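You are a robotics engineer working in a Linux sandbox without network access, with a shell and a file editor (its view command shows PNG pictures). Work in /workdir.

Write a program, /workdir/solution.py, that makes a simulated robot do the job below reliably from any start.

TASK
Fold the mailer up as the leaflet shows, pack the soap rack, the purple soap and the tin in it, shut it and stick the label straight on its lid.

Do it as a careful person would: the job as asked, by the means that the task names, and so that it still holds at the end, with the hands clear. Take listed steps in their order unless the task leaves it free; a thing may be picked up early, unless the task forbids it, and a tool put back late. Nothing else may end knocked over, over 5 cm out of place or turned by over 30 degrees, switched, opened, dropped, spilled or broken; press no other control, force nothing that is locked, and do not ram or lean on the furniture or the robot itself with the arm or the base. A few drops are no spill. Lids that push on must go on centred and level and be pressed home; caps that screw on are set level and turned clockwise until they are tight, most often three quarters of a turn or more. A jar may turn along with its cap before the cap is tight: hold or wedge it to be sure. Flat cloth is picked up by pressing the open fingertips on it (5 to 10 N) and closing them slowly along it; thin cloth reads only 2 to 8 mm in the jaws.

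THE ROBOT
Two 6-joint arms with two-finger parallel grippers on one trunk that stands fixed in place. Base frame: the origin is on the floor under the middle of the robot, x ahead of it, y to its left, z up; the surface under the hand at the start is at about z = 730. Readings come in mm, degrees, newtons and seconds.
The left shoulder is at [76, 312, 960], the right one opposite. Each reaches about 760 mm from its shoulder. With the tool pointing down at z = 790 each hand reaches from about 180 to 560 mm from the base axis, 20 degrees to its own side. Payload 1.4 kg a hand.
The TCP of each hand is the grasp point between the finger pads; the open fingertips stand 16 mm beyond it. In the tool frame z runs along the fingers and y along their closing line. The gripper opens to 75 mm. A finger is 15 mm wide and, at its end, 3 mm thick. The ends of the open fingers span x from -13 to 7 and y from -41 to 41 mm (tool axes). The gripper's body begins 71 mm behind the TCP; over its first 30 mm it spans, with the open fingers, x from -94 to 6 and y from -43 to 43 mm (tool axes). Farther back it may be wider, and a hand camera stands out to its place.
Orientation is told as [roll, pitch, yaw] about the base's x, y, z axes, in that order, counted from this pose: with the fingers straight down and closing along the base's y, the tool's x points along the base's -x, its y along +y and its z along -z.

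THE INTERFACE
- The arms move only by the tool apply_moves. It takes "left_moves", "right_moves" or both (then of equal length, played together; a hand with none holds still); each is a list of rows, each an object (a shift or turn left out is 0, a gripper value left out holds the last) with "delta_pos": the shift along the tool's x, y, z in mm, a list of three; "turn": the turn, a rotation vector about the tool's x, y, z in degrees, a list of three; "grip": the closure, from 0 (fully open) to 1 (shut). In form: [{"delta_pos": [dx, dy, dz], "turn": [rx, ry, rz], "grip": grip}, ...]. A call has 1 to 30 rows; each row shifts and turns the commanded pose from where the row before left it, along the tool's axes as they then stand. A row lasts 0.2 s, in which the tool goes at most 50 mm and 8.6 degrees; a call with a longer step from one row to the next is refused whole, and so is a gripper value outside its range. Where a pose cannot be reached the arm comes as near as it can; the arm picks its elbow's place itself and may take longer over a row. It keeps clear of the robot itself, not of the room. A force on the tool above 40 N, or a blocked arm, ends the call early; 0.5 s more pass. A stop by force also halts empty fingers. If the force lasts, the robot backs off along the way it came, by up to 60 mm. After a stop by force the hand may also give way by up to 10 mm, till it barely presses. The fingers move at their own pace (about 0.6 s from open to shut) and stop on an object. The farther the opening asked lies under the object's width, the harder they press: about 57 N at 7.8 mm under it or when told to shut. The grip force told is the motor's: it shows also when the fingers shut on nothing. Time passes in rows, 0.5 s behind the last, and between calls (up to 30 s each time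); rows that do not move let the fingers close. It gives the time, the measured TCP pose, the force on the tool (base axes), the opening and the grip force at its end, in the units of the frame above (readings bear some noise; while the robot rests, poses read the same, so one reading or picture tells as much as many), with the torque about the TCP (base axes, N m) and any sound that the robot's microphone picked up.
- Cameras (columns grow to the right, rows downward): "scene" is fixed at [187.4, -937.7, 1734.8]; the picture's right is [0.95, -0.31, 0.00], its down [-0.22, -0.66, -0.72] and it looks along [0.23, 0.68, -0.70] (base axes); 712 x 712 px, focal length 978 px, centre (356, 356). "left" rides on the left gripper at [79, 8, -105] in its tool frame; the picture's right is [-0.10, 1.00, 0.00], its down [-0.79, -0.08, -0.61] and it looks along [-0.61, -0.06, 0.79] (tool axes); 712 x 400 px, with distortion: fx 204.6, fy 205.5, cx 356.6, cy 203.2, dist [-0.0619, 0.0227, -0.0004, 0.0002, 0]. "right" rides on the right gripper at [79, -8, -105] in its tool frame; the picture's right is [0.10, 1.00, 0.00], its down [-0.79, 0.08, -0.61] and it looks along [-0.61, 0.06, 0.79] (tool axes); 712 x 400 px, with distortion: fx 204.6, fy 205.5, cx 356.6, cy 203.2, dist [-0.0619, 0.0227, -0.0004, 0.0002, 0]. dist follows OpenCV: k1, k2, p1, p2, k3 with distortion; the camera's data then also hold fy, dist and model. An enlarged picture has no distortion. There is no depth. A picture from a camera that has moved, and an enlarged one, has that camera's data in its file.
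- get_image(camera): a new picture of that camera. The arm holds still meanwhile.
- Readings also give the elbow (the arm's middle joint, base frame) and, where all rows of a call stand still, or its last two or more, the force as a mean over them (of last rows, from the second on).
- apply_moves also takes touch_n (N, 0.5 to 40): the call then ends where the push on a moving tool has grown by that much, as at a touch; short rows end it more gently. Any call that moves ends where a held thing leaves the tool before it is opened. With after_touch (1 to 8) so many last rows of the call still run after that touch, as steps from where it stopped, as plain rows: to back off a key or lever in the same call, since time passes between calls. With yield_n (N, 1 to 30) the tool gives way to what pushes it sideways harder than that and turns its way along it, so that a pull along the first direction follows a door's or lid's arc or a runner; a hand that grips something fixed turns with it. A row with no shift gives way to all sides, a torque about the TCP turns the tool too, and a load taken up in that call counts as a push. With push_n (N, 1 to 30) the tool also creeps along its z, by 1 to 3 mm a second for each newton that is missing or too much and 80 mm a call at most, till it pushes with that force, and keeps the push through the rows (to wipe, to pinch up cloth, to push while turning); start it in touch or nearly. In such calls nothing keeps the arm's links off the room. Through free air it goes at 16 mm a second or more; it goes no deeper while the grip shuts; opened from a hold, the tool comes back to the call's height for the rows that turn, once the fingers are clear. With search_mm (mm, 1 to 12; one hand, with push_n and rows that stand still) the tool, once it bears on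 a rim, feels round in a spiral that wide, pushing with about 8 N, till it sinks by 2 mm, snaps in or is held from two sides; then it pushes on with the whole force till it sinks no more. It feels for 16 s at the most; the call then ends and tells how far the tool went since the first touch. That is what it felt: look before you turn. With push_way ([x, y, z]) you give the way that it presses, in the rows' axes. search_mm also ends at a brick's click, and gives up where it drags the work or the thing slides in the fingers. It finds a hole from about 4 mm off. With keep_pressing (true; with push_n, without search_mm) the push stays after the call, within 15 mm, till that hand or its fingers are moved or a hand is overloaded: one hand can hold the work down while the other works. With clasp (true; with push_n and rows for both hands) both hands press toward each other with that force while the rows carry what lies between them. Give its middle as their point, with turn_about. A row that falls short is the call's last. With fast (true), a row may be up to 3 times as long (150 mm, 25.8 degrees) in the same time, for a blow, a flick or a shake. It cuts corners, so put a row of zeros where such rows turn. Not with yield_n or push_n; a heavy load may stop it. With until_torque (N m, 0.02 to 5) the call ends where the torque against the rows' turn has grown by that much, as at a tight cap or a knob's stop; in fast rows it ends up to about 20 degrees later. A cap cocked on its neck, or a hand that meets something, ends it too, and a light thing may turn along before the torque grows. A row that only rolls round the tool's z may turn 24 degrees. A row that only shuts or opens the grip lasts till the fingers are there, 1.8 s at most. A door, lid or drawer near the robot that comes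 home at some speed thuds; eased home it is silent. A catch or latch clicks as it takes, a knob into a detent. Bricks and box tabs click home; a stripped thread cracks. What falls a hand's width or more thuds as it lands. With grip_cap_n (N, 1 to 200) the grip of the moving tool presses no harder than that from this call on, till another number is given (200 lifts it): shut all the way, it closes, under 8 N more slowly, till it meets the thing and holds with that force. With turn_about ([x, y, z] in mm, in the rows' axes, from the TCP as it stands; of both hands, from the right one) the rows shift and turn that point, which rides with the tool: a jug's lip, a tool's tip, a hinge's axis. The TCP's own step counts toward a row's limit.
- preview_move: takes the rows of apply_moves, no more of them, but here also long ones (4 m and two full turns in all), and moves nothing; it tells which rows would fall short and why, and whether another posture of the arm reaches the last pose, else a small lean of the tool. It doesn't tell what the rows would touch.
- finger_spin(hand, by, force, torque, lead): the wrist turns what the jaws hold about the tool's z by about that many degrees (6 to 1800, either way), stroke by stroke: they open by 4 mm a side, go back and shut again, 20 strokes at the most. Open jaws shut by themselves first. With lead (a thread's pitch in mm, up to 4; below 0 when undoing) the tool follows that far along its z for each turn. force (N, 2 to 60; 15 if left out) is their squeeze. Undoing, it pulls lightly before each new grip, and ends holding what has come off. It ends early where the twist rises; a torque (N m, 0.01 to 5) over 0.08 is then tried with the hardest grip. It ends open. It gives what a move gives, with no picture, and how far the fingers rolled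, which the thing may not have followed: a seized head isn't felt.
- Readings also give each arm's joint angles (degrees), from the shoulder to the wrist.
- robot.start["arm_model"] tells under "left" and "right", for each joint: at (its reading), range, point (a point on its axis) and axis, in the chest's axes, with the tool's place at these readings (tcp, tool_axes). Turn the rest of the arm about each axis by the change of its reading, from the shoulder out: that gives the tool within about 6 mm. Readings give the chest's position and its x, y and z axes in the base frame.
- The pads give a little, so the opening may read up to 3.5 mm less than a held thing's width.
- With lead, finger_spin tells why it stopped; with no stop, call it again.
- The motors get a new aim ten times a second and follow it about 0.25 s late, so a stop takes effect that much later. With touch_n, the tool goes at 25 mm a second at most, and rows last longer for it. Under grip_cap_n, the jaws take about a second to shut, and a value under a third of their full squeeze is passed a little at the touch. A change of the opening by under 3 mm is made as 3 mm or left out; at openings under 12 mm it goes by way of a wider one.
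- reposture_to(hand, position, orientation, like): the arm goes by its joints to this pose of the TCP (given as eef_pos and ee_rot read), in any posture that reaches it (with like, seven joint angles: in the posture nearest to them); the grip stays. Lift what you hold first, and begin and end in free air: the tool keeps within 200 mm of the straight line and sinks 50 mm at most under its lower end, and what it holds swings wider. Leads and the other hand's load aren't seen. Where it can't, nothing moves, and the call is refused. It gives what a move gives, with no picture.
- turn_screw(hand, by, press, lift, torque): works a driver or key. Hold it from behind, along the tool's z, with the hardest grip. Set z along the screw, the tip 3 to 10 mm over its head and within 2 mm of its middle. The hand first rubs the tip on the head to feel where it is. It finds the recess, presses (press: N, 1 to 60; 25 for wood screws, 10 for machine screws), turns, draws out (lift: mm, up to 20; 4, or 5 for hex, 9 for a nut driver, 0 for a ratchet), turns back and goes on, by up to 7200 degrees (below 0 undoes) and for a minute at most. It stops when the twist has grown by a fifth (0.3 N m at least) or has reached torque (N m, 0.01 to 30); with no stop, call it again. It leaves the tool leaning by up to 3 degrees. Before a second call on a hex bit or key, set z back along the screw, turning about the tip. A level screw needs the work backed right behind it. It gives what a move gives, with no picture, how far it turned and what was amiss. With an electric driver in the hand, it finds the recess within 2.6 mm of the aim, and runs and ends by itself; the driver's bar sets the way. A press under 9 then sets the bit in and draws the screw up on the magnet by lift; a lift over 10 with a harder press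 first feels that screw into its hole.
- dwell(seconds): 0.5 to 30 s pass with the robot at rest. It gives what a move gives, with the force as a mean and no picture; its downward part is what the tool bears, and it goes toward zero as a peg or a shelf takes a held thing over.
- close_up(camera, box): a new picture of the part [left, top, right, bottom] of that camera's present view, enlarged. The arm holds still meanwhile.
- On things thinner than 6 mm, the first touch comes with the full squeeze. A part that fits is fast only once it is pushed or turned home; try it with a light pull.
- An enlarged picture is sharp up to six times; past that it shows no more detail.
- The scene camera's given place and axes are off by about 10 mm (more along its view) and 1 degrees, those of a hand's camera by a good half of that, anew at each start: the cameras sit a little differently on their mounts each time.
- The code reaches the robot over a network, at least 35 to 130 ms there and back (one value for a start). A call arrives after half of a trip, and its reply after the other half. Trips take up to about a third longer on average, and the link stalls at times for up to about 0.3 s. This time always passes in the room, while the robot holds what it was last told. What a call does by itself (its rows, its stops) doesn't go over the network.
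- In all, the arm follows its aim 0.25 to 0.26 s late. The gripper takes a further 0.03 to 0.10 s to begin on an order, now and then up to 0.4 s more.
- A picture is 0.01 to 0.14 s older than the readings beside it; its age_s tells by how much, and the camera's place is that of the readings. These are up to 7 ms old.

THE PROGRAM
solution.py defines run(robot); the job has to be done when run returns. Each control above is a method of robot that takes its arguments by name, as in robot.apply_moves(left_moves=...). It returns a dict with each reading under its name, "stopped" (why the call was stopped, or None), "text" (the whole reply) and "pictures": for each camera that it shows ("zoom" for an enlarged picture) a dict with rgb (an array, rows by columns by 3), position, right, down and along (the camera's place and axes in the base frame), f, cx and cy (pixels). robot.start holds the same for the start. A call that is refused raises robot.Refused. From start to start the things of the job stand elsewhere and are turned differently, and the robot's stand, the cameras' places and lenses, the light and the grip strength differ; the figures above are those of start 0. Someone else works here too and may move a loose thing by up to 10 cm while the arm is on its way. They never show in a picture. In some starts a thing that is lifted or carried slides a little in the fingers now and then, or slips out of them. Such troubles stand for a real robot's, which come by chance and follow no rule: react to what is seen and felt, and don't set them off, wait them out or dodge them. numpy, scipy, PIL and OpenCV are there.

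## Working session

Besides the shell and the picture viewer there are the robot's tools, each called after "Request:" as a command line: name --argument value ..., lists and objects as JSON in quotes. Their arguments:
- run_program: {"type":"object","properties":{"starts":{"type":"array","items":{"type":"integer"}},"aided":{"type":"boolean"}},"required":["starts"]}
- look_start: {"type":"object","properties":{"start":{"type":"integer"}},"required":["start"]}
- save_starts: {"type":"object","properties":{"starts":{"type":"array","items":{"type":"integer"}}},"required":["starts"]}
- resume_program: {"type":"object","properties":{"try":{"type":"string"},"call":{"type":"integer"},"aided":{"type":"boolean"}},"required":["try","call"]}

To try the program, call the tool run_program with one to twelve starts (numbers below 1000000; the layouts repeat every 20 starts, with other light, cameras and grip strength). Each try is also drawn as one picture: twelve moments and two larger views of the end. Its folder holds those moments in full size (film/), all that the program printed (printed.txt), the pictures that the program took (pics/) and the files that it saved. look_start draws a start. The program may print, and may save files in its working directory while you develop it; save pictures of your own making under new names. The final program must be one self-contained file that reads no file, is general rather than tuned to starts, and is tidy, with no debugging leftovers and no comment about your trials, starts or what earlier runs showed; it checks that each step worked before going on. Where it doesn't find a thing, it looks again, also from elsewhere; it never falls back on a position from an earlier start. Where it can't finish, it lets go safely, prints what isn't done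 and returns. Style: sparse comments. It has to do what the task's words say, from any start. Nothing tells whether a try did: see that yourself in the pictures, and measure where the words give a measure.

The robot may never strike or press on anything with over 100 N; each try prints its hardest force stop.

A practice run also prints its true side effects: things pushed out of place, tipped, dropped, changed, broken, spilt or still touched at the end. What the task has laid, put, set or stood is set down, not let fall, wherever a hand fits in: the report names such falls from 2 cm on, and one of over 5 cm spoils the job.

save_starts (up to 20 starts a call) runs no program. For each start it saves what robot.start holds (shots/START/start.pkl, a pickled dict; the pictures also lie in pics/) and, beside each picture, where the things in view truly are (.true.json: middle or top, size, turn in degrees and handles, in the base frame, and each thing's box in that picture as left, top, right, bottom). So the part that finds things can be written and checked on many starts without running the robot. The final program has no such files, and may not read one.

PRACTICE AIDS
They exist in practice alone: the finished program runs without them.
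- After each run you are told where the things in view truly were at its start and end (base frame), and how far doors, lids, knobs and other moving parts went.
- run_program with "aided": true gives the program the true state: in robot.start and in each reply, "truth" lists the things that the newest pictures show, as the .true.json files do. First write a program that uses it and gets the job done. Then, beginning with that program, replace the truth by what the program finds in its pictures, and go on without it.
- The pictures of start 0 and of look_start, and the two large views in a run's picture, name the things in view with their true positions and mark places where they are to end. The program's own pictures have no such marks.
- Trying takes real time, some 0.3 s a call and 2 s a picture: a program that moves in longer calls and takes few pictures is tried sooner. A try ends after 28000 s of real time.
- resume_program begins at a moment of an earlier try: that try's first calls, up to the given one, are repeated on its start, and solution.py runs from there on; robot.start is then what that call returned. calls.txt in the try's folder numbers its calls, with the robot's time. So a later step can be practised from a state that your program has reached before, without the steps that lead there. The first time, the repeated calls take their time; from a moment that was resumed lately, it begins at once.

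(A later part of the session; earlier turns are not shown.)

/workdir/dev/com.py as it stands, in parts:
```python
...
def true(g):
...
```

```bash
cd /workdir && cat dev/base.py dev/kin.py dev/vis0.py dev/eng.py
```

```text
import numpy as np, cv2, json, pickle, time
from scipy.spatial.transform import Rotation as Rot
R0=np.diag([-1.,1,-1])
def rv(v): return Rot.from_rotvec(np.asarray(v,float),degrees=True).as_matrix()
def logr(R): return Rot.from_matrix(R).as_rotvec(degrees=True)
def Rof(rpy): return Rot.from_euler('xyz',rpy,degrees=True).as_matrix()@R0
def rpy(R): return Rot.from_matrix(R@R0).as_euler('xyz',degrees=True)
class Bot:
    def __init__(s,robot):
        s.r=robot; s.last=robot.start
        s.cmd={h:s.read(h) for h in('left','right')}
    def read(s,h): return np.array(s.last[h+'_eef_pos'],float),Rof(s.last[h+'_ee_rot'])
    def rows(s,h,way,step=40,turn=8):
        p,R=s.cmd[h]; out=[]
        for w in way:
            p1,R1=np.array(w[0],float),w[1]
            v=logr(R.T@R1); n=max(1,int(np.ceil(max(np.linalg.norm(p1-p)/step,np.linalg.norm(v)/turn))))
            d=(p1-p)/n
            for i in range(n):
                row={'delta_pos':(R.T@d).tolist(),'turn':(v/n).tolist()}
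                if len(w)>2: row['grip']=w[2]
                out.append(row); p=p+d; R=R@rv(v/n)
        s.cmd[h]=(p,R); return out
    def go(s,h,way,step=40,turn=8,**k):
        rows=s.rows(h,way,step,turn)
        for i in range(0,len(rows),30):
            s.last=s.r.apply_moves(**{h+'_moves':rows[i:i+30]},**k)
            if s.last['stopped']: print('STOP',s.last['stopped']); break
        p,R=s.read(h); pc,Rc=s.cmd[h]
        print(h,'cmd',pc.round(1),'off',(p-pc).round(1),logr(R@Rc.T).round(1),'F',s.last[h+'_ft_force'],'q',s.last[h+'_joint angles'])
        return s.last
SIDE={'left':1,'right':-1}
LIM=np.array([[-148,173],[-88,118],[2,175],[-88,88],[2,178],[-118,118]],float)
FORE,KINK=np.hypot(245,60),np.degrees(np.arctan2(60,245))
W45,W5T,TOFF=74.1,166.2,44.0
def fk(h,q,frames=False):
    s=SIDE[h]; R=rv([0,0,-s*q[0]]); p=np.array([60.,300*s,960]); F=[(p,R[:,2]*-s)]
    p=p+R@[20,0,0]; F.append((p,R[:,1])); R=R@rv([0,q[1],0])
    p=p+R@[0,0,264]; F.append((p,R[:,1])); R=R@rv([0,q[2],0])
    p=p+R@[-60,0,245]; F.append((p,R[:,1])); R=R@rv([0,q[3],0])
    p=p+R@[0,0,W45]; F.append((p,-s*R[:,0])); R=R@rv([-s*(q[4]-90),0,0])
    F.append((p,-s*R[:,2])); R=R@rv([0,0,-s*q[5]])
    p=p+R@[TOFF,0,W5T]
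    return (p,R,F) if frames else (p,R)
def ik(h,p,R):
    s=SIDE[h]; w=p-R@[TOFF,0,W5T]-[60,300*s,960]
    psi=np.degrees(np.arctan2(w[1],w[0])); M=rv([0,0,-psi])@R; z=M[:,2]
    b=np.degrees(np.arctan2(z[0],z[2]))%360; a5=np.degrees(np.arcsin(np.clip(-z[1],-1,1)))
    N=(rv([0,b,0])@rv([a5,0,0])).T@M; a6=np.degrees(np.arctan2(N[1,0],N[0,0]))
    r=np.hypot(w[0],w[1])-20-W45*np.sin(np.radians(b)); u=w[2]-W45*np.cos(np.radians(b)); d=np.hypot(r,u)
    c=(d*d-264**2-FORE**2)/(2*264*FORE); e=np.arccos(np.clip(c,-1,1))
    q2=np.degrees(np.arctan2(r,u)-np.arctan2(FORE*np.sin(e),264+FORE*np.cos(e))); q3=np.degrees(e)+KINK
    q=np.array([-s*psi,q2,q3,b-q2-q3,90-s*a5,-s*a6])
    margin=min((q-LIM[:,0]).min(),(LIM[:,1]-q).min(),264+FORE-d)
    return q,margin
def grav(h,q):
    p,R,F=fk(h,q,True); o=[f[0] for f in F]
    M=[(1,1.24,(o[1]+o[2])/2),(2,.85,(o[2]+o[3])/2),(3,.46,o[3]*.3+o[4]*.7),(4,.35,o[4]+R[:,2]*20),(5,.55,p+R@[-40,0,-95])]
    return np.array([sum(np.cross(c-o[j],[0,0,-9.81*m])@F[j][1] for k,m,c in M if k>=j)/1000 for j in range(6)])
def jac(h,q):
    p,R,F=fk(h,q,True)
    return np.array([np.r_[np.cross(a,p-o)/1000,a] for o,a in F]).T
from scipy.optimize import least_squares
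from scipy.ndimage import map_coordinates
HALF=[(-114.3,10.5),(-114.3,80),(-112.6,80),(-112,95),(-97,120.8),(-53.5,120.8),(-49.3,116.5),(-49.3,80),(-47,84),(-47,151.8),(-42.8,151.8),(-40,225),(-10,225),(-8,228.5),(8,228.5),(10,225),(40,225),(42.8,151.8),(47,151.8),(47,84),(49.3,80),(49.3,116.5),(53.5,120.8),(97,120.8),(112,95),(112.6,80),(114.5,80),(114.5,72),(117.7,72),(119,84),(122.3,93),(127,102),(138.6,116.5),(154.5,131.3),(175,131.3),(195.5,72),(203,72),(203,67.3),(244,67.3),(252,65.6),(259,61),(264,54),(265.7,45.3)]
OUT=np.array(HALF+[(x,-y) for x,y in HALF[::-1]],float)
def outline(step=5):
    P=[];N=[]
    for a,b in zip(OUT,np.roll(OUT,-1,0)):
        L=np.linalg.norm(b-a)
        if L<7.5 or (abs(a[0]+114.3)<.1 and a[1]*b[1]<0): continue
        t=(b-a)/L; n=max(1,int((L-4)/step))
        for s in (np.arange(n)+.5)/n*(L-4)+2:
            p=a+t*s
            if 46<abs(p[0])<50 and abs(p[1])<124: continue
            P.append(p); N.append([-t[1],t[0]])
    return np.array(P),np.array(N)
class Cam:
    def __init__(s,c):
        s.c=c; s.p=np.array(c['position'],float); M=np.array([c['right'],c['down'],c['along']],float).T
        u,_,v=np.linalg.svd(M); s.R=u@v; s.rgb=c['rgb']
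    def proj(s,W,p=None,R=None):
        c=s.c; d=(W-(s.p if p is None else p))@(s.R if R is None else R); z=np.maximum(d[...,2],1e-3); x=d[...,0]/z; y=d[...,1]/z
        if 'dist' in c:
            k1,k2,p1,p2,k3=c['dist']; r=x*x+y*y; g=1+r*(k1+r*(k2+r*k3))
            x,y=x*g+2*p1*x*y+p2*(r+2*x*x),y*g+p1*(r+2*y*y)+2*p2*x*y
        return np.stack([c['cx']+c['f']*x-.5,c['cy']+c.get('fy',c['f'])*y-.5],-1)
def tan(rgb):
    f=cv2.GaussianBlur(rgb.astype('f4'),(0,0),.7)
    return np.log((f[...,0]+8)/(f[...,2]+8)),f.mean(2)
def edges(cam,F,uv,nrm,rng):
    t,g=F; s=np.arange(-rng-2,rng+2.01,.5); S=uv[:,None]+nrm[:,None]*s[None,:,None]
    v=map_coordinates(t,[S[...,1],S[...,0]],order=1,cval=np.nan); lum=map_coordinates(g,[S[...,1],S[...,0]],order=1,cval=0)
    d=np.nan_to_num(v[:,:-4]-v[:,4:]); sc=s[2:-2]
    i=np.argmax((d*(1-.3*np.abs(sc)/rng))[:,1:-1],1)+1; k=np.arange(len(uv))
    a,b,c=d[k,i-1],d[k,i],d[k,i+1]; off=sc[i]+.25*np.clip((a-c)/np.minimum(a-2*b+c,-1e-6),-2,2)
    ok=(b>.08)&(lum[k,np.minimum(i+8,len(s)-1)]>.35*lum[k,np.maximum(i-4,0)])
    return off,ok
def fitcam(cam,P,zs=(30,16,8,4,3,2)):
    X,N=outline(); c,s=np.cos(P[2]),np.sin(P[2]); M=np.array([[c,s,0],[-s,c,0]])
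    W=X@M+[P[0],P[1],732.7]; NW=N@M; F=tan(cam.rgb); x=np.zeros(6)
    pose=lambda x:(cam.p+x[:3],rv(x[3:])@cam.R)
    for rng in zs:
        p,R=pose(x); W[:,2]=np.where(((p-W)*NW).sum(1)>0,730.3,732.7)
        uv=cam.proj(W,p,R); T=cam.proj(W+np.cross(NW,[0,0,1]),p,R)-uv; n=np.c_[T[:,1],-T[:,0]]; n/=np.linalg.norm(n,axis=1)[:,None]
        n*=np.sign(((cam.proj(W+NW,p,R)-uv)*n).sum(1))[:,None]
        off,ok=edges(cam,F,uv,n,rng); tg=uv+n*off[:,None]
        r=least_squares(lambda x:np.r_[((cam.proj(W[ok],*pose(x))-tg[ok])*n[ok]).sum(1),x[:3]/10,x[3:]/3],x,loss='cauchy',f_scale=rng/5); x=r.x
    return pose(x),r.fun[:-6],cam.proj(W,*pose(x)),ok
STIFF=np.array([80,80,80,10,10,10.])
class Arm:
    def __init__(s,h,st):
        s.h=h; s.off=np.zeros(6); s.sag=np.array([0,.06,.12,.6,.4,0]); s.dir=np.zeros(6); s.grip=0.
        s.update(st); s.sync()
    def update(s,st):
        s.read=(np.array(st[s.h+'_eef_pos'],float),Rof(st[s.h+'_ee_rot'])); s.q=ik(s.h,*s.read)[0]
        s.width=st[s.h+'_width']; s.force=np.array(st[s.h+'_ft_force'])
    @property
    def pose(s): return fk(s.h,s.q+s.off+s.sag*grav(s.h,s.q))
    def motor(s,p,R):
        q,m=ik(s.h,p,R); return q-s.off-s.sag*grav(s.h,q),m
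    def rows(s,path):
        prev=s.aim; out=[]; warned=False
        for p,R,grip,F in path:
            q,m=s.motor(p,R); g=grav(s.h,q); J=jac(s.h,q)
            q=q+np.degrees((J[:3].T@F+J[3:].T@np.cross(R[:,2]*.016,F))/STIFF)+s.bias
            s.dir=np.clip(s.dir+(q-prev)/.06,-1,1); prev=q
            qc=q+s.dir*np.array([.25,.155*abs(g[1]),.95,.95,.75,.77])-np.array([0,.013,.1,0,.7,0])*g
            qc=np.clip(qc,LIM[:,0]+.3,LIM[:,1]-.3); qc[2]=max(qc[2],KINK+5)
            if m<0 and not warned: warned=True; print('UNREACH',s.h,p.round(),q.round(),round(m,1))
            pc,Rc=fk(s.h,qc); p0,R0_=s.cmd; d=R0_.T@(pc-p0); v=logr(R0_.T@Rc)
            k=min(1,49/max(np.linalg.norm(d),1e-9),8.5/max(np.linalg.norm(v),1e-9)); d*=k; v*=k
            out.append({'delta_pos':d.tolist(),'turn':v.tolist(),'grip':float(grip)}); s.cmd=(p0+R0_@d,R0_@rv(v))
            s.goal=(p,R); s.grip=grip; s.push=F
        s.aim=prev
        return out
    def path(s,way,step=25,turn=6,joints=False):
        p,R=s.goal; g=s.grip; F=s.push; out=[]
        for w in way:
            p1,R1=np.array(w[0],float),w[1]; g=w[2] if len(w)>2 else g; F1=np.array(w[3],float) if len(w)>3 else np.zeros(3)
            v=logr(R.T@R1); n=max(1,int(np.ceil(max(np.linalg.norm(p1-p)/step,np.linalg.norm(v)/turn,np.linalg.norm(F1-F)/4)-1e-6)))
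            if joints:
                q0,q1=ik(s.h,p,R)[0],ik(s.h,p1,R1)[0]; T=[fk(s.h,q0+(q1-q0)*i/20) for i in range(21)]
                n=1+int(20*max(max(np.linalg.norm(b[0]-a[0])/step,np.linalg.norm(logr(a[1].T@b[1]))/turn) for a,b in zip(T,T[1:])))
                out+=[(*fk(s.h,q0+(q1-q0)*i/n),g,F1) for i in range(1,n+1)]
            else: out+=[(p+(p1-p)*i/n,R@rv(v*i/n),g,F+(F1-F)*i/n) for i in range(1,n+1)]
            p,R,F=p1,R1,F1
        return out
    def sync(s):
        s.cmd=s.read; s.goal=s.pose; s.aim=s.q.copy(); s.bias=np.zeros(6); s.push=np.zeros(3); s.dir=np.zeros(6)
    def error(s):
        (p,R),(pg,Rg)=s.pose,s.goal
        return max(np.linalg.norm(p-pg),np.linalg.norm(logr(R@Rg.T)))
    def correct(s,gain=.8):
        cap=np.array([4,4,3,12,12,8.]); s.bias=np.clip(s.bias+gain*(s.motor(*s.goal)[0]-s.q),-cap,cap)
class Rig:
    def __init__(s,robot):
        s.r=robot; s.last=robot.start; s.arm={h:Arm(h,robot.start) for h in SIDE}; s.log=[]
    def play(s,P,opts):
        s.last=s.r.apply_moves(**{h+'_moves':s.arm[h].rows(p) for h,p in P.items()},**opts)
        for a in s.arm.values(): a.update(s.last)
        why=s.last['stopped']
        for l in s.last['text'].split('\n'):
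            if 'click' in l or 'sound' in l or 'thud' in l or 'heard' in l: print('SOUND %.0f'%s.last['clock'],l[:100])
        if why:
            print('STOP',why[:60])
            for a in s.arm.values(): a.cmd=a.read
        return why
    def go(s,step=25,turn=6,hold=1,opts={},servo=(),chunk=30,settle=0,tol=1.5,joints=False,**ways):
        for h in ways:
            if h not in servo: s.arm[h].bias=np.zeros(6)
        P={h:s.arm[h].path(w,step,turn,joints) for h,w in ways.items()}; n=max(map(len,P.values()))+hold
        P={h:p+[p[-1]]*(n-len(p)) for h,p in P.items()}; i=0; stops=0
        while i<n+settle:
            part={h:p[i:i+chunk] or p[-1:] for h,p in P.items()}; why=s.play(part,opts)
            if why:
                stops+=1
                if 'held' not in why or stops>3:
                    for a in s.arm.values(): a.sync()
                    return False
                for h,a in s.arm.items(): P.setdefault(h,[(*a.goal,a.grip,a.push)]*n)
                if i<n: i+=int(np.argmin(sum(np.array([np.linalg.norm(w[0]-s.arm[h].pose[0]) for w in p]) for h,p in part.items())))
                continue
            i=min(i+chunk,n) if i<n else i+1
            if i>=n and all(s.arm[h].error()<tol for h in servo): break
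            for h in servo: s.arm[h].correct()
        return True
    def say(s,tag='',hs=SIDE):
        t=''
        for h in hs:
            a=s.arm[h]; t+=' %s err%s F%s'%(h[0],(a.pose[0]-a.goal[0]).round(0).astype(int).tolist(),a.force.round().astype(int).tolist())
        T=s.last.get('truth',[]); ab=lambda n:''.join(w[0] for w in n.split()[1:]).upper()
        m=[x for x in T if x['name']=='mailer']
        print('%.0f'%s.last['clock'],tag,t.replace(', ',','),*([m[0]['centre'],m[0]['yaw']+90,m[0]['tilt']] if m else []),' '.join('%s%.0f'%(ab(x['name']),x['now']) for x in T if 'now' in x and abs(x['now'])>.6),s.last.get('sound',''))
def tool(yaw=0,lean=0,toward=0):
    a=np.radians(toward); return rv(np.array([np.sin(a),-np.cos(a),0])*lean)@rv([0,0,yaw])@R0
```

```bash
cd /workdir && cat dev/box.py dev/com.py dev/seq.py dev/e32.py dev/ld.py
```

```text
def _panels():
    sym=lambda h:[*h,*[(x,-y) for x,y in h[::-1]]]
    P={'base':(None,None,None,sym([(-45.5,83.2),(45.5,83.2)])),
       'FW':('base',(-45.5,0),(0,1),sym([(-114.3,80),(-45.5,80)])),
       'BW':('base',(45.5,0),(0,-1),sym([(45.5,80),(114.5,80)])),
       'L':('BW',(114.5,0),(0,-1),sym([(114.5,72),(202.5,72)])),
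       'TF':('L',(202.5,0),(0,-1),sym([(202.5,67.3),(244,67.3),(252,65.6),(259,61),(264,54),(265.7,45.3)]))}
    ear=[(49.3,80),(49.3,116.5),(53.5,120.8),(97,120.8),(112,95),(112.6,80)]
    for n,s in (('L',1),('R',-1)):
        for k,par,y,poly in (('FE','FW',80,[(-x,y) for x,y in ear]),('BE','BW',80,ear),
            ('OW','base',83.2,[(-47,83.2),(-47,152.3),(47,152.3),(47,83.2)]),
            ('WT',n+'OW',152.3,[(-42.8,152.3),(-42.8,159),(42.8,159),(42.8,152.3)]),
            ('IW',n+'WT',159,[(-42.8,159),(-40,225),(-10,225),(-8,228.5),(8,228.5),(10,225),(40,225),(42.8,159)]),
            ('LW','L',72,[(117.7,72),(119,84),(122.3,93),(127,102),(138.6,116.5),(154.5,131.3),(175,131.3),(195.5,72)])):
            P[n+k]=(par,(0,s*y),(s,0),[(a,s*b) for a,b in poly])
    return P
PANELS=_panels()
def frames(ang,R=np.eye(3),p=np.zeros(3)):
    F={}
    for n,(par,o,ax,_) in PANELS.items():
        if par is None: F[n]=(R,p+R[:,2]*1.4); continue
        Rp,pp=F[par]; M=rv(np.array([*ax,0.])*ang.get(n,0)); o=np.array([*o,0.])
        F[n]=(Rp@M,pp+Rp@(o-M@o))
    return F
def at(F,n,x,y,z=0): return F[n][1]+F[n][0]@np.array([x,y,z],float)
FSEC=np.array([(15.5,-4,2.2),(5,-14.5,4.5),(-12,-31,8),(-22,-41,12),(-31,-50,15.5),(-44,-70,21.5),(-51,-95,25),(-66,-95,27)])[::-1]
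FINGER=np.array([(x,s*np.interp(z,FSEC[:,0],FSEC[:,2]),z-16) for z in np.arange(15.5,-66,-1.5) for s in (-1,1)
    for x in np.linspace(np.interp(z,FSEC[:,0],FSEC[:,1]),7.5,6)])
def against(F,n,x,y,R,side=-1,also=()):
    """Fingertip point at which the closed fingers just touch face `side` of panel n, tip over (x, y)."""
    Rn=F[n][0]; Q=FINGER@R.T@Rn+[x,y,0]; ins=np.zeros(len(Q),bool)
    for k in (n,*also):
        poly=np.array(PANELS[k][3],'f4'); ins|=[cv2.pointPolygonTest(poly,(float(a),float(b)),False)>=0 for a,b in Q[:,:2]]
    return at(F,n,x,y,side*(1.4+max(0,(-side*Q[ins,2]).max(initial=0))))
def pinch(F,n,x,y,head,flip=1):
    """TCP pose that holds panel n by its faces at (x, y), the fingers pointing along `head` in the flat blank."""
    z=np.array([np.cos(np.radians(head)),np.sin(np.radians(head)),0]); v=np.array([0,0,flip*1.])
    return at(F,n,x,y),F[n][0]@np.c_[np.cross(v,z),v,z]
def setup(robot):
    g=Rig(robot); L,Rr=g.arm['left'],g.arm['right']
    L.off=np.array([-0.28,-0.5,0.08,-0.31,-0.18,0.04]); Rr.off=np.array([0.55,-1.09,0.51,-1.26,1.86,0.91])
    for a in (L,Rr):
        a.grip=round(1-a.width/75,2)
        if robot.start['clock']>1:
            c=a.read; g.last=robot.reposture_to(hand=a.h,position=a.read[0].tolist(),orientation=rpy(a.read[1]).tolist()); a.update(g.last); a.sync(); a.cmd=c
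        else: a.sync()
    def B(x,y,z):
        m=g.last['truth'][0]; return np.array([*m['centre'][:2],730])+rv([0,0,m['yaw']+90])@[x,y,z]
    return g,L,Rr,B
def tip(P,R,F=(0,0,0),gr=1): return (np.asarray(P,float)-R[:,2]*16,R,gr,F)
def drag(g,B,x):
    T=tool(0,8,0); a,b=B(62,185,0),B(62,-185,0)
    g.go(left=[tip(a+[0,0,80],T),tip(a+[0,0,15],T)],right=[tip(b+[0,0,80],T),tip(b+[0,0,15],T)])
    g.go(step=4,left=[tip(a,T)],right=[tip(b,T)])
    a[0]=b[0]=x+45
    g.go(step=10,left=[tip(a,T)],right=[tip(b,T)]); g.say('drag')
    g.go(left=[tip(a+[5,0,50],T)],right=[tip(b+[5,0,50],T)])
def ang(g,n): return ([x['now'] for x in g.last['truth'] if x['name']=='mailer '+n]+[np.nan])[0]
def pose(g):
    m=g.last['truth'][0]; return rv([0,0,m['yaw']+90]),np.array([*m['centre'][:2],730.])
def up(z): return np.array([0,0,z],float)
NAMES={'front wall':'FW','back wall':'BW','lid':'L','tuck flap':'TF'}
NAMES.update({a+' '+b:A+B_ for a,A in (('left','L'),('right','R')) for b,B_ in (('front ear','FE'),('back ear','BE'),('outer wall','OW'),('wall top','WT'),('inner wall','IW'),('lid wing','LW'))})
ANG={}
def true(g):
    T={x['name']:x for x in g.last['truth']}; X=np.zeros(3); Y=np.zeros(3)
    for n,x in T.items():
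        if 'now' in x: ANG[NAMES.get(n[7:],n)]=x['now']
    for n,v,k in (('front wall',Y,1),('back wall',Y,-1),('left outer wall',X,1),('right outer wall',X,-1)):
        if 'mailer '+n in T: v+=k*np.array(T['mailer '+n]['axis'])
    m=T['mailer']; R=rv([0,0,m['yaw']+90])
    if m['tilt']>1 and X.any() and Y.any():
        X/=np.linalg.norm(X); Y/=np.linalg.norm(Y); u,_,v=np.linalg.svd(np.c_[X,Y,np.cross(X,Y)]); R=u@v
    return dict(ANG),R,np.array(m['centre'])-R[:,2]*1.2
def local(F,n,a):
    p,R=a.pose; return ((p-F[n][1])@F[n][0]).round(1),(F[n][0].T@R[:,2]).round(2)

def wall_pose(Ry,O,s,Y,z,w,lam,mu,X=0,F=(0,0,0)):
    """inner fingertip at (Y,z), jaws w apart"""
    R=Ry@rv([0,-mu,0])@tool(0,lam,-90*s); P=O+Ry@[X,s*Y,z]+R[:,1]*s*w/2
    return tip(P,R,F,gr=1-w/75)
TABLE=730.
HAND={1:'left',-1:'right'}
def touch(P,n,R):
    """Fingertip point at which the closed fingers just touch P from the side that n points to."""
    return P-n*(FINGER[FINGER[:,2]>-8]@R.T@n).min()
def back(w,d,grip=None): return (w[0]-w[1][:,2]*d,w[1],w[2] if grip is None else grip)
def moved(w,d): return (w[0]+d,*w[1:])
def pushing(w,F): return (*w[:3],F)
def gripping(w,grip): return (w[0],w[1],grip,*w[3:])
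def blend(keys,t):
    keys=np.array(keys,float); return np.array([np.interp(t,np.arange(len(keys)),k) for k in keys.T])
AIR=[(8,0,0,4,432,-62,880,34,26,13),(35,30,15,6,402,-85,840,24,20,3),(90,35,5,4,365,-94,830,17,-7,0),(151,34,0,3,335,-94,830,10,-33,0),
     (90,60,0,6,365,-85,840,17,0,0),(72,105,-15,5,355,-94,850,11,17,-2),(62,157,-43,7,355,-95,850,7,37,-2),(88,86,-38,-9,369,-95,840,21,-2,0)]
def conf(t):
    k=blend(AIR,t); return frames(dict(zip(('FW','BW','L','LLW'),k)),rv([0,0,k[7]])@rv([0,k[8],0])@rv([k[9],0,0]),k[4:7])
class Job:
    def __init__(J,robot):
        J.r=robot; J.g,J.L,J.Rr,_=setup(robot); J.arm=J.g.arm; J.go=J.g.go; J.say=J.g.say; J.edge=273
        J.grasp={'left':('LLW',160,107,-96,-1),'right':('FW',-100,-45,32,1)}; J.see()
    def see(J,*a):
        J.ang,R,p=true(J.g); J.R,J.O=pose(J.g); J.F=frames(J.ang,R,p)
    def measure(J,h):
        n,*_,flip=J.grasp[h]; J.see(); p,z=local(J.F,n,J.arm[h]); J.grasp[h]=(n,p[0],p[1],np.degrees(np.arctan2(z[1],z[0])),flip); print(h,p,z,J.arm[h].width)
    def snap(J,tag,*cams):
        d={'read':{k:v for k,v in J.g.last.items() if k!='pictures'},'pics':{c:J.r.get_image(camera=c)['pictures'][c] for c in cams},'true':true(J.g)}
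        pickle.dump(d,open('%s.pkl'%tag,'wb'))
    def hold(J,h,F): return (*pinch(F,*J.grasp[h]),1)
    def B(J,x,y,z): return J.O+J.R@[x,y,z]
    def drag(J):
        def both(R,O,X,Y,z,F=(0,0,0)): return {HAND[s]:[tip(O+R@[X,s*Y,z],R@tool(0,30,0),F)] for s in HAND}
        J.go(**both(J.R,J.O,68,135,70)); J.go(servo=SIDE,settle=2,**both(J.R,J.O,68,135,16))
        J.go(step=5,servo=SIDE,**both(J.R,J.O,68,135,3,(0,0,-3)))
        yaw=logr(J.R)[2]; end=np.array([J.edge+40,-80,TABLE]); way={h:[] for h in SIDE}
        for u in np.linspace(0,1,7):
            for h,w in both(rv([0,0,yaw*(1-u)]),J.O+(end-J.O)*u,55,127,3,(-2,0,-3)).items(): way[h]+=w
        J.go(step=10,turn=3,servo=SIDE,**way); J.say('drag')
        J.go(step=15,**both(np.eye(3),end,66,135,45)); J.see()
    def seesaw(J):
        T=tool(90,10,180); W=J.B(-98,-25,2.8); piv=np.array([J.edge,0,TABLE]); M=rv([0,-18,0])
        F=frames({},M@J.R,piv+M@(J.O-piv)); G=at(F,'LLW',160,104)+up(2); TL=pinch(frames({'LLW':26},M@J.R),'LLW',0,0,-98,-1)[1]
        out=-TL[:,2]*[1,1,0]*85
        J.go(right=[tip(W+up(50),T),tip(W+up(10),T)],left=[(G+out+up(50),TL,0),(G+out,TL,0)])
        J.go(step=4,servo=['right'],settle=2,right=[tip(piv+rv([0,-a,0])@(W-piv),T) for a in (0,9,18)]); J.say('tipped'); J.snap('tipped','left','scene')
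        J.go(step=10,servo=['left'],settle=2,left=[(G,TL,0)]); J.go(hold=4,servo=['left'],left=[(G,TL,1)])
        J.go(right=[tip(W+up(60),T),tip(W+[40,-130,150],T)]); J.measure('left'); J.snap('wing','left')
    def hand_over(J):
        F=conf(0); w=J.hold('right',F); L=J.L; sag=F['FW'][0][:,2]*-21
        J.go(joints=True,right=[moved(back(w,70,0),[0,-60,0])])
        J.go(step=12,turn=4,left=[(L.goal[0]+[30,0,40],rv([0,12,0])@L.goal[1],1),J.hold('left',F)])
        J.go(right=[moved(back(w,70,0),sag)]); J.see(); J.snap('air','right','left','scene')
        print('sag',((at(J.F,'FW',-100,-45)-w[0])@F['FW'][0]).round())
        J.go(step=10,right=[moved(gripping(w,0),sag)]); J.go(hold=4,right=[moved(w,sag)]); J.go(step=8,right=[w]); J.measure('right'); J.snap('front','right')
    def walls(J):
        for a,b in ((0,1),(1,3),(3,6),(6,7)):
            Fs=[conf(t) for t in np.linspace(a,b,(b-a)*6+1)[1:]]
            J.go(step=15,turn=7,hold=0,chunk=3,settle=3,servo=SIDE,**{h:[J.hold(h,F) for F in Fs] for h in SIDE}); J.say(b)
            if b in (3,6): J.g.last=J.r.dwell(seconds=5); J.see(); print('   ',{k:J.ang[k] for k in ('FW','BW','L','LLW')}); J.snap('bend%d'%b,'right','left')
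        J.measure('right'); w=J.hold('left',conf(7)); J.go(hold=3,servo=['left'],left=[gripping(w,0)]); J.go(left=[back(w,70,0),moved(back(w,130,1),up(30))])
        J.set_down('right',(400,-70))
    def set_down(J,h,xy):
        w=J.hold(h,frames({'FW':88,'LOW':90,'ROW':90},np.eye(3),np.array([*xy,TABLE])))
        J.go(step=12,turn=4,servo=[h],settle=2,**{h:[moved(w,up(20))]}); J.go(step=5,servo=[h],**{h:[w,pushing(w,(0,0,-9))]}); J.see(); J.say('down')
    def ear(J,s,end):
        h=HAND[s]; wall='FB'[end>0]+'W'; n=h[0].upper()+wall[0]+'E'; T=J.R@tool(72*s,30,-90*s)
        def P(e):
            F=frames({wall:np.interp(e,(100,150),(87,78 if end>0 and s>0 else 87)),n:e},J.R,J.O); P=at(F,n,end*53,s*108,-1.4); P[2]=TABLE+10
            return tip(touch(P,-F[n][0][:,2],T),T)
        J.go(joints=end<0,**{h:[moved(P(-25),J.R@[0,s*60,70])]}); J.go(**{h:[P(-25)]})
        J.go(step=8,hold=0,chunk=3,settle=2,servo=[h],**{h:[P(e) for e in np.linspace(-25,150,15)]}); J.g.last=J.r.dwell(seconds=4); J.say(n,[h])
        J.go(step=10,**{h:[P(125),P(100),P(75),moved(P(75),J.R@[0,s*50,55])]}); J.say('rest',[]); J.see()
    def raise_back(J):
        T=J.R@tool(65,48,-112)
        def P(b): F=frames({'BW':b},J.R,J.O); return tip(against(F,'BW',45.5+40,66,T),T)
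        J.go(left=[moved(P(60),J.R@[0,90,40]),moved(P(60),J.R@[0,40,5]),P(60)])
        J.go(step=5,chunk=3,settle=2,servo=['left'],left=[P(75),P(93)]); J.say('BW',['left'])
        J.go(step=8,left=[P(70),moved(P(65),J.R@[0,50,8]),moved(P(65),J.R@[0,100,60])]); J.say('rest',[]); J.see()
    def side(J,s):
        h,o=HAND[s],HAND[-s]; A=J.arm[o]; W=lambda *a,**k:wall_pose(J.R,J.O,s,*a,**k)
        flat=(*A.goal,1); piv=J.B(0,-s*(228 if s>0 else 85),0); M=rv(J.R@[s*(12 if s>0 else 16),0,0])
        J.go(**{h:[W(200,150,0,40,0),W(260,130,0,55,0)]}); J.go(step=10,**{o:[(piv+M@(flat[0]-piv),M@flat[1],1)],h:[W(260,60,0,55,0)]})
        J.go(step=10,**{h:[W(200,48,0,58,0)]}); J.go(step=8,**{o:[flat,pushing(flat,(0,0,-10))],h:[W(190,58,0,58,0)]}); J.see(); J.say('under',[])
        opts=dict(step=8,turn=4,hold=0,chunk=3,settle=1,servo=[h])
        J.go(**opts,**{h:[W(*k) for k in ((165,80,0,58,0),(125,105,0,58,5),(85,112,10,55,10),(60,105,40,48,15),(45,78,49,35,22),(46,60,44,25,25))]}); J.say('over',[h])
        J.go(step=6,turn=4,servo=[h],**{h:[W(*k) for k in ((44,48,44,12,24),(42,34,45,6,22),(42,23,45,2,22))]}); J.say('deep',[h])
        J.go(step=5,hold=2,servo=[h],opts=dict(grip_cap_n=200),**{h:[W(*k) for k in ((53,22,33,0,22),(63,22,23,0,22),(72,22,13,0,22))]}); J.say('in',[h]); print(J.arm[h].width)
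        shut=gripping(W(75,22,9.5,0,22),1); J.go(hold=5,servo=[h],opts=dict(grip_cap_n=6),**{h:[shut]})
        J.go(hold=2,servo=[h],**{h:[pushing(shut,(0,0,-16))]}); J.say('push',[h]); print(J.arm[h].width)
        J.go(hold=2,opts=dict(grip_cap_n=200),**{h:[W(70,22,20,0,22)]}); J.go(**{h:[W(70,95,20,0,22)]}); J.see()
        T=J.R@tool(s*60,15,-90*s); top=tip(J.B(0,s*79,73),T)
        J.go(servo=[h],settle=2,**{h:[moved(top,up(12))]}); J.go(step=5,hold=2,servo=[h],**{h:[top,pushing(top,(0,0,-10))]}); J.go(**{h:[moved(top,up(30))]}); J.say('seated',[]); J.see()
    def grab_side(J,s):
        h,o=HAND[s],HAND[-s]; W=lambda *a,**k:wall_pose(J.R,J.O,s,*a,**k); A=J.arm[o]
        J.go(**{h:[W(66,100,28,0,26)]}); J.go(step=12,servo=[h],settle=2,**{h:[W(66,38,28,0,26)]}); J.go(hold=4,servo=[h],**{h:[gripping(W(75,38,9.5,0,26),1)]}); print('grab',J.arm[h].width)
        w=(*A.goal,.65); J.go(hold=3,**{o:[w]}); J.go(**{o:[back(w,60),moved(back(w,60,1),[0,-s*60,50])]}); J.see()
    def carry(J,h,xy):
        A=J.arm[h]; p,R=A.pose; w=(np.array([*xy,TABLE])+J.R.T@(p-J.O),J.R.T@R,1)
        J.go(step=12,turn=4,servo=[h],settle=2,**{h:[(p+up(20),R,1),moved(w,up(20))]}); J.go(step=5,servo=[h],**{h:[w,pushing(w,(0,0,-9))]}); J.see(); J.say('carried',[h])
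def run(robot):
    J=Job(robot); J.Rr.grip=1; W=lambda *a,**k:wall_pose(J.R,J.O,1,*a,**k)
    J.go(hold=3,left=[W(68,35,24,0,28)]); J.go(left=[W(68,130,24,0,28)]); J.see()
    TL=J.R@tool(-75,28,0); TR=J.R@tool(-65,48,112); F=frames({'FW':88,'BW':84},J.R,J.O)
    a=tip(against(F,'FW',-45.5-48,-58,TL),TL); b=tip(against(F,'BW',45.5+48,-62,TR),TR); ex=J.R[:,0]
    J.go(left=[moved(a,-ex*25+up(90)),moved(a,-ex*15)])
    J.go(step=5,left=[a],right=[b])
    for f in (5,10,15,20,25):
        J.go(hold=3,left=[pushing(a,ex*f)],right=[pushing(b,-ex*f)]); J.see(); print(f,[J.ang[k] for k in('BW','FW','LWT')],J.L.force,J.Rr.force,J.O,J.g.last['truth'][0]['tilt'])
        if J.ang['BW']>87: break
    J.go(left=[a,moved(a,-ex*15)],right=[b,moved(b,ex*15)]); J.see(); print([J.ang[k] for k in('BW','FW','LWT')])
import sys
for f in ('base','kin','vis0','eng','com','col'): exec(open('/workdir/dev/%s.py'%f).read())
np.set_printoptions(suppress=True,linewidth=200,precision=1)
def chk(h,p,R,w=0):
    q,m=ik(h,p,R); S,k=spheres(h,q,w); sel=k>=2
    body=(S[sel,0]-RAD[k[sel]]).min()
    F=finger_pts(w,8)@R.T+p; pl=np.array([(x,y,z) for x in(-96,8) for y in(-43,43) for z in(-62,-85)])@R.T+p
    A=np.r_[F,pl]; over=A[:,0]>271; tz=A[over,2].min() if over.any() else 999
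    s2=(k>=2)&(k!=6)&(k!=7)&(k!=8); tz2=(S[s2,2]-RAD[k[s2]]).min()
    return round(float(m),1),round(body),round(float(tz-730),1),round(tz2-730),q.round()
exec(open('/workdir/dev/box.py').read())
def hand_pts(h,p,R,w):
    q,m=ik(h,p,R); S,k=spheres(h,q,w); sel=(k>=1)&(k!=6)&(k!=7)&(k!=8)
    pl=np.array([(x,y,z) for x in np.linspace(-96,8,11) for y in np.linspace(-43,43,9) for z in(-62,-85)])
    A=np.r_[finger_pts(w,4),pl]@R.T+p
    return np.r_[A,S[sel]],np.r_[np.zeros(len(A)),RAD[k[sel]]]
def pdist(P,poly):
    poly=np.array(poly,float); a=poly; b=np.roll(poly,-1,0); d=b-a
    t=np.clip(((P[:,None,:2]-a)*d).sum(2)/(d*d).sum(1),0,1); e=np.linalg.norm(P[:,None,:2]-a-t[...,None]*d,axis=2).min(1)
    x,y=P[:,0:1],P[:,1:2]; ins=((((a[:,1]>y)!=(b[:,1]>y))&(x<a[:,0]+(y-a[:,1])*d[:,0]/np.where(d[:,1]==0,1e-9,d[:,1]))).sum(1)%2)==1
    return ins,e
def clear(h,p,R,w,F,lim=12):
    P,r=hand_pts(h,p,R,w); out={}
    for n,(Rn,pn) in F.items():
        if w>0 and abs((p-pn)@Rn[:,2])<1.5 and abs(R[:,1]@Rn[:,2])>.99: continue
        Q=(P-pn)@Rn; ins,e=pdist(Q,PANELS[n][3]); dz=np.abs(Q[:,2])-1.4
        d=np.where(ins,dz,np.hypot(e,np.maximum(dz,0)))-r; m=d.min()
        near=ins&(np.abs(Q[:,2])<2.5+r)
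        if m<0 and near.any():
            m=-min((Q[ins,2]+r[ins]).max()+1.4,(-Q[ins,2]+r[ins]).max()+1.4,(e+r)[near].max())
        if m<lim: out[n]=round(float(m))
    return out
def draw(name,scenes,size=330,span=520,ctr=(390,-55,810)):
    rows=[]
    for F,hands in scenes:
        ims=[]
        for U in (np.array([[0,-1,0],[-1,0,0]]),np.array([[0,-1,0],[0,0,-1]]),np.array([[1,0,0],[0,0,-1]])):
            im=np.full((size,size,3),255,'u1'); pr=lambda X:(((np.array(X,float)-ctr)@U.T)*size/span+size/2).round().astype(int)
            if U[1,2]: y=int(pr([0,0,730])[1]); cv2.line(im,(0,y),(size,y),(150,150,150))
            for (h,p,R,w) in hands:
                P,r=hand_pts(h,p,R,w); c=(255,150,150) if h=='left' else (150,150,255)
                for u,rr in zip(pr(P),r): cv2.circle(im,tuple(map(int,u)),int(rr*size/span),c,1)
            for n in F: cv2.polylines(im,[pr([at(F,n,x,y) for x,y in PANELS[n][3]])],True,(0,70,120),1)
            cv2.rectangle(im,(0,0),(size-1,size-1),(0,0,0)); ims.append(im)
        rows.append(np.hstack(ims))
    cv2.imwrite('/workdir/v/'+name+'.png',np.vstack(rows))
def rep(tag,F,*hands,lim=8):
    t=str(tag)
    for h,p,R,w in hands:
        c=chk(h,p,R,w); t+=' | %s m%.0f x%d z%.0f,%d %s'%(h[0],c[0],c[1],c[2],c[3],' '.join('%s%d'%kv for kv in clear(h,p,R,w,F,lim).items()))
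    if len(hands)==2:
        hs=sorted(hands,key=lambda x:x[0]); t+=' | gap %.0f'%gap(ik(*hs[0][:3])[0],ik(*hs[1][:3])[0],hs[0][3],hs[1][3])[0]
    print(t)
def H(h,P,R,w=0): return (h,np.asarray(P,float)-R[:,2]*16,R,w)
```

View /workdir/start0/pics/000_scene.png

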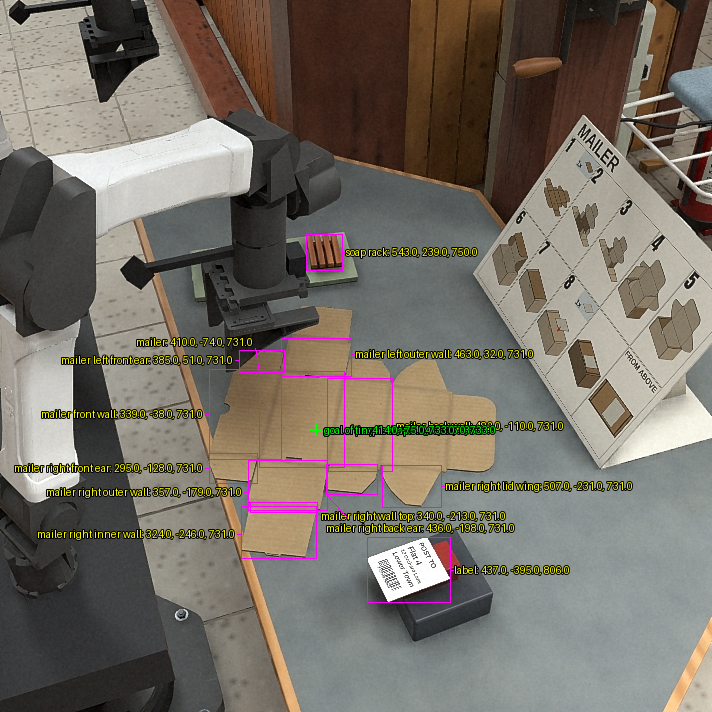

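```bash
cd /workdir && ls runs | tail -12 && ls runs/037_start1 runs/037_start1/film && cat runs/037_start1/printed.txt && cat runs/036_start1/printed.txt && cat dev/col.py && ls v
```

```text
030_start1
031_start1
032_start1
033_start1
034_start1
034_start21
034_start3
034_start5
034_start8
035_start1
036_start1
037_start1
runs/037_start1:
calls.txt
film
film.png
printed.txt
solution.py

runs/037_start1/film:
00_775s.png
01_775s.png
02_775s.png
03_775s.png
04_775s.png
05_775s.png
06_816s.png
07_816s.png
08_816s.png
09_816s.png
10_816s.png
11_816s.png
5 [91.1, 91.1, 90.7] [-5.3  0.9 -2.9] [ 3.2 -0.8  2.5] [391.  43. 730.] 1
[91.1, 91.1, 90.7]
left [170.6 102.2  -2.8] [-0.16 -0.99  0.  ] 2.0
right [-102.2  -43.4   -1.3] [ 0.85  0.53 -0.01] 2.3
59 1  l err[2,1,0] F[-4,1,0] r err[0,-2,-2] F[-4,0,-3] [405.0, -85.0, 846.0] 23.0 11 LLW7 FW45 L23 ROW-1 BW13 RWT1 
66 3  l err[2,2,-6] F[2,1,-10] r err[1,1,4] F[-7,-1,6] [338.0, -89.0, 828.0] 11.0 22 LLW3 FW139 RFE-8 BW47 ROW-2 L-2 RWT1 
    {'FW': 139.7, 'BW': 49.2, 'L': -5.9, 'LLW': 2.4}
82 6  l err[5,2,0] F[4,6,-1] r err[-4,1,1] F[0,-4,2] [339.0, -94.0, 846.0] 9.0 49 LLW8 FW53 RFE-1 LFE-1 L-12 LBE-5 LOW-2 BW138 
    {'FW': 53.9, 'BW': 138.5, 'L': -12.5, 'LLW': 7.8}
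92 7  l err[-4,0,-2] F[1,-1,-4] r err[1,1,0] F[4,0,-1] [368.0, -91.0, 840.0] 20.0 1 LLW-9 FW86 RFE-1 LBE-1 L-43 BW92 ROW-2 RBE-1 RWT1 
right [-102.   -47.9    1.7] [ 0.85  0.53 -0.01] 2.3
102 down  l err[2,0,0] F[0,-2,-4] r err[-4,-1,0] F[0,-2,16] [395.0, -75.0, 732.0] 0.0 0 FW89 RFE-1 BW70 RBE-1 RWT1 LFE-1 L-25 RIW1 
122 LFE  l err[8,-3,4] F[4,0,2] [391.0, -72.0, 732.0] 3.0 0 LFE121 FW88 RFE-1 LBE-1 BW70 RBE-1 
125 rest  [392.0, -72.0, 732.0] 2.0 0 FW88 RFE-1 LFE56 LBE-1 BW70 RBE-1 
140 LBE  l err[-1,-2,0] F[4,-3,-2] [394.0, -74.0, 732.0] 0.0 0 LBE134 FW88 RFE-1 LFE56 BW51 
144 rest  [394.0, -74.0, 732.0] 0.0 0 FW88 RFE-1 LBE78 LFE56 BW58 
151 BW  l err[-1,1,0] F[-3,2,1] [396.0, -76.0, 734.0] -1.0 3 LBE78 FW92 RFE-1 LLW1 BW88 LFE56 L-25 
156 rest  [395.0, -75.0, 732.0] -1.0 0 FW89 RFE-1 LLW1 BW77 RBE-1 LBE78 RWT1 
FSEC0=[(15.5,-4,2.2),(5,-14.5,4.5),(-12,-31,8),(-22,-41,12),(-31,-50,15.5),(-44,-70,21.5),(-51,-95,25),(-66,-95,27)]
def finger_pts(w,step=4.):
    out=[]; S=np.array(FSEC0,float)[::-1]
    for z in np.r_[np.arange(15.5,-66,-step)]:
        x0=np.interp(z,S[:,0],S[:,1]); t=np.interp(z,S[:,0],S[:,2])
        for x in np.linspace(x0,7.5,max(2,int((7.5-x0)/step)+1)):
            for y in (0,t): out+=[(x,w/2+y,z),(x,-w/2-y,z)]
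        for y in np.arange(step,t,step):
            for x in (x0,7.5): out+=[(x,w/2+y,z),(x,-w/2-y,z)]
    return np.array(out)
def spheres(h,q,w=0):
    p,R,F=fk(h,q,True); o=[f[0] for f in F]; s=SIDE[h]; S=[]
    T=lambda *v:p+R@np.array(v,float)
    for t in np.linspace(0,1,8): S.append((o[1]+(o[2]-o[1])*t,0))
    f=(o[3]-o[2])/FORE; n=np.cross(f,F[2][1]); e1=rv(F[2][1]*KINK)@f; e2=np.cross(e1,F[2][1])
    for t in np.linspace(40,245,7): S.append((o[3]-e1*(245-t),1))
    S+=[(o[3]+F[3][1]*k*15,2) for k in (-1,1)]
    n=F[4][1]*s
    S+=[(o[4]+n*k,3) for k in (50,75)]+[((o[4]+o[3])/2+n*45,4)]
    S+=[(T(-44,0,z),5) for z in (-100,-125,-150,-175)]
    S+=[(T(x,y,-74),6) for x in (-82,-44,-5) for y in (-30,0,30)]
    S+=[(T(x,y*(w/2+12),-56),6) for x in (-82,-55,-30,-5) for y in (-1,1)]
    S+=[(T(x,y*(w/2+6),z),7) for x,z in((-40,-35),(-20,-35),(0,-35),(-22,-18),(0,-18)) for y in (-1,1)]
    S+=[(T(x,y*w/2,z),8) for x,z in((-10,-3),(2,-3),(1,10)) for y in (-1,1)]
    S+=[(T(87,8*s,-122),9)]+[(T(x,4*s,-123),10) for x in (5,25,45,65)]
    return np.array([x[0] for x in S]),np.array([x[1] for x in S])
RAD=np.array([35,33,33,33,25,30,14,10,6,15,6.])
def gap(ql,qr,wl=0,wr=0,rad=None):
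    rad=RAD if rad is None else rad
    A,a=spheres('left',ql,wl); B,b=spheres('right',qr,wr)
    D=np.linalg.norm(A[:,None]-B[None],axis=2)-rad[a][:,None]-rad[b][None]; i,j=np.unravel_index(D.argmin(),D.shape)
    return D[i,j],a[i],b[j]
a.png
b.png
d.png
edge.png
g0.png
g1.png
g2.png
g3.png
g4.png
m.png
```

View /workdir/runs/037_start1/film/11_816s.png

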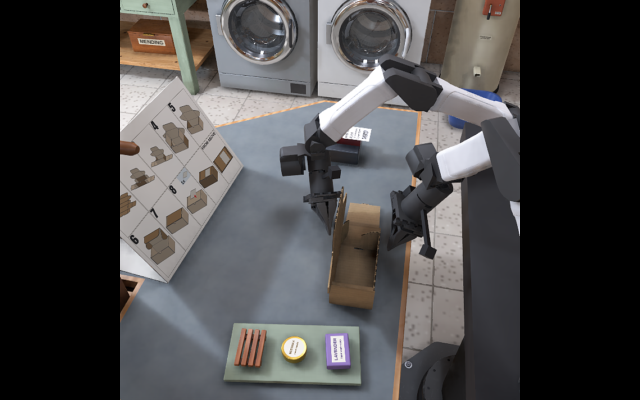

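```bash
cd /workdir && tail -5 runs/036_start1/calls.txt | cut -c1-200; wc -l runs/036_start1/calls.txt; tail -3 runs/037_start1/calls.txt | cut -c1-200; python3 -c "
import json
for t in json.load(open('shots/1/pics/000_scene.true.json')) if False else []: print(t)
"; ls shots/1 shots/1/pics; cat shots/1/pics/*scene.true.json | python3 -c "
import json,sys
d=json.load(sys.stdin)
print(type(d))
for t in (d if isinstance(d,list) else d['things']): print(t)"
```

```text
98 150.8 s apply_moves
99 155.6 s apply_moves
100 155.6 s get_image
101 155.7 s get_image
102 155.8 s get_image
102 runs/036_start1/calls.txt
404 812.7 s apply_moves
405 814.3 s apply_moves
406 815.7 s apply_moves
shots/1:
pics
start.pkl

shots/1/pics:
000_left.json
000_left.png
000_left.true.json
000_right.json
000_right.png
000_right.true.json
000_scene.json
000_scene.png
000_scene.true.json
<class 'dict'>
{'name': 'mailer', 'centre': [452.0, -55.0, 731.0], 'size': [166.0, 91.0, 3.0], 'yaw': -89.0, 'tilt': 0, 'foot_top_z': [730.0, 733.0], 'box': [340, 376, 426, 477]}
{'name': 'soap rack', 'centre': [564.0, 272.0, 750.0], 'size': [76.0, 50.0, 16.0], 'yaw': -83.0, 'tilt': 0, 'foot_top_z': [742.0, 758.0], 'box': [203, 584, 261, 654]}
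{'name': 'mailer inside', 'top': [456.0, -55.0, 733.0], 'size': [122.0, 64.0], 'yaw': -89.0}
{'name': 'purple soap', 'centre': [397.0, 243.0, 750.0], 'size': [68.0, 46.0, 17.0], 'yaw': -76.0, 'tilt': 0, 'foot_top_z': [742.0, 759.0], 'box': [365, 592, 411, 657]}
{'name': 'tin', 'centre': [480.0, 258.0, 750.0], 'size': [50.0, 50.0, 17.0], 'yaw': -90.0, 'tilt': 0, 'foot_top_z': [742.0, 759.0], 'box': [287, 598, 333, 646]}
{'name': 'label', 'centre': [453.0, -390.0, 806.0], 'size': [60.0, 75.0, 0.0], 'yaw': -90.0, 'tilt': 0, 'foot_top_z': [805.0, 806.0], 'box': [396, 224, 444, 252]}
{'name': 'mailer right front ear', 'centre': [375.0, -157.0, 731.0], 'handles': [[379.0, -170.0, 731.0]], 'moves': 'turns', 'axis': [-1.0, -0.02, 0.0], 'pivot': [373.0, -137.0, 731.0], 'now': -0.0, 'shut_open': [90.0, 0.0], 'box': [427, 367, 472, 393]}
{'name': 'mailer front wall', 'centre': [372.0, -57.0, 731.0], 'moves': 'turns', 'axis': [-0.02, 1.0, 0.0], 'pivot': [406.0, -56.0, 731.0], 'now': -0.0, 'shut_open': [90.0, 0.0], 'box': [410, 386, 473, 484]}
{'name': 'mailer right outer wall', 'centre': [454.0, -173.0, 731.0], 'moves': 'turns', 'axis': [-1.0, -0.02, 0.0], 'pivot': [453.0, -139.0, 731.0], 'now': -0.0, 'shut_open': [90.0, 0.0], 'box': [363, 344, 432, 385]}
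{'name': 'mailer right wall top', 'centre': [455.0, -211.0, 731.0], 'moves': 'turns', 'axis': [-1.0, -0.02, 0.0], 'pivot': [455.0, -208.0, 731.0], 'now': -0.0, 'shut_open': [90.0, 0.0], 'box': [373, 341, 429, 351]}
{'name': 'mailer left front ear', 'centre': [371.0, 43.0, 731.0], 'handles': [[375.0, 56.0, 731.0]], 'moves': 'turns', 'axis': [1.0, 0.02, 0.0], 'pivot': [369.0, 23.0, 731.0], 'now': -0.0, 'shut_open': [90.0, 0.0], 'box': [409, 475, 462, 508]}
{'name': 'mailer right inner wall', 'centre': [456.0, -248.0, 731.0], 'handles': [[456.0, -275.0, 731.0]], 'moves': 'turns', 'axis': [-1.0, -0.02, 0.0], 'pivot': [455.0, -214.0, 731.0], 'now': -0.0, 'shut_open': [90.0, 0.0], 'box': [374, 313, 432, 348]}
{'name': 'mailer right back ear', 'centre': [532.0, -154.0, 731.0], 'handles': [[529.0, -167.0, 731.0]], 'moves': 'turns', 'axis': [-1.0, -0.02, 0.0], 'pivot': [534.0, -134.0, 731.0], 'now': 0.0, 'shut_open': [90.0, 0.0], 'box': [318, 354, 365, 378]}
{'name': 'mailer back wall', 'centre': [532.0, -54.0, 731.0], 'moves': 'turns', 'axis': [0.02, -1.0, 0.0], 'pivot': [497.0, -54.0, 731.0], 'now': -0.0, 'shut_open': [90.0, 0.0], 'box': [290, 372, 363, 466]}
{'name': 'mailer left outer wall', 'centre': [449.0, 63.0, 731.0], 'moves': 'turns', 'axis': [1.0, 0.02, 0.0], 'pivot': [450.0, 28.0, 731.0], 'now': -0.0, 'shut_open': [90.0, 0.0], 'box': [329, 466, 410, 522]}
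{'name': 'mailer left wall top', 'centre': [449.0, 100.0, 731.0], 'moves': 'turns', 'axis': [1.0, 0.02, 0.0], 'pivot': [449.0, 97.0, 731.0], 'now': 0.0, 'shut_open': [90.0, 0.0], 'box': [331, 510, 400, 525]}
```

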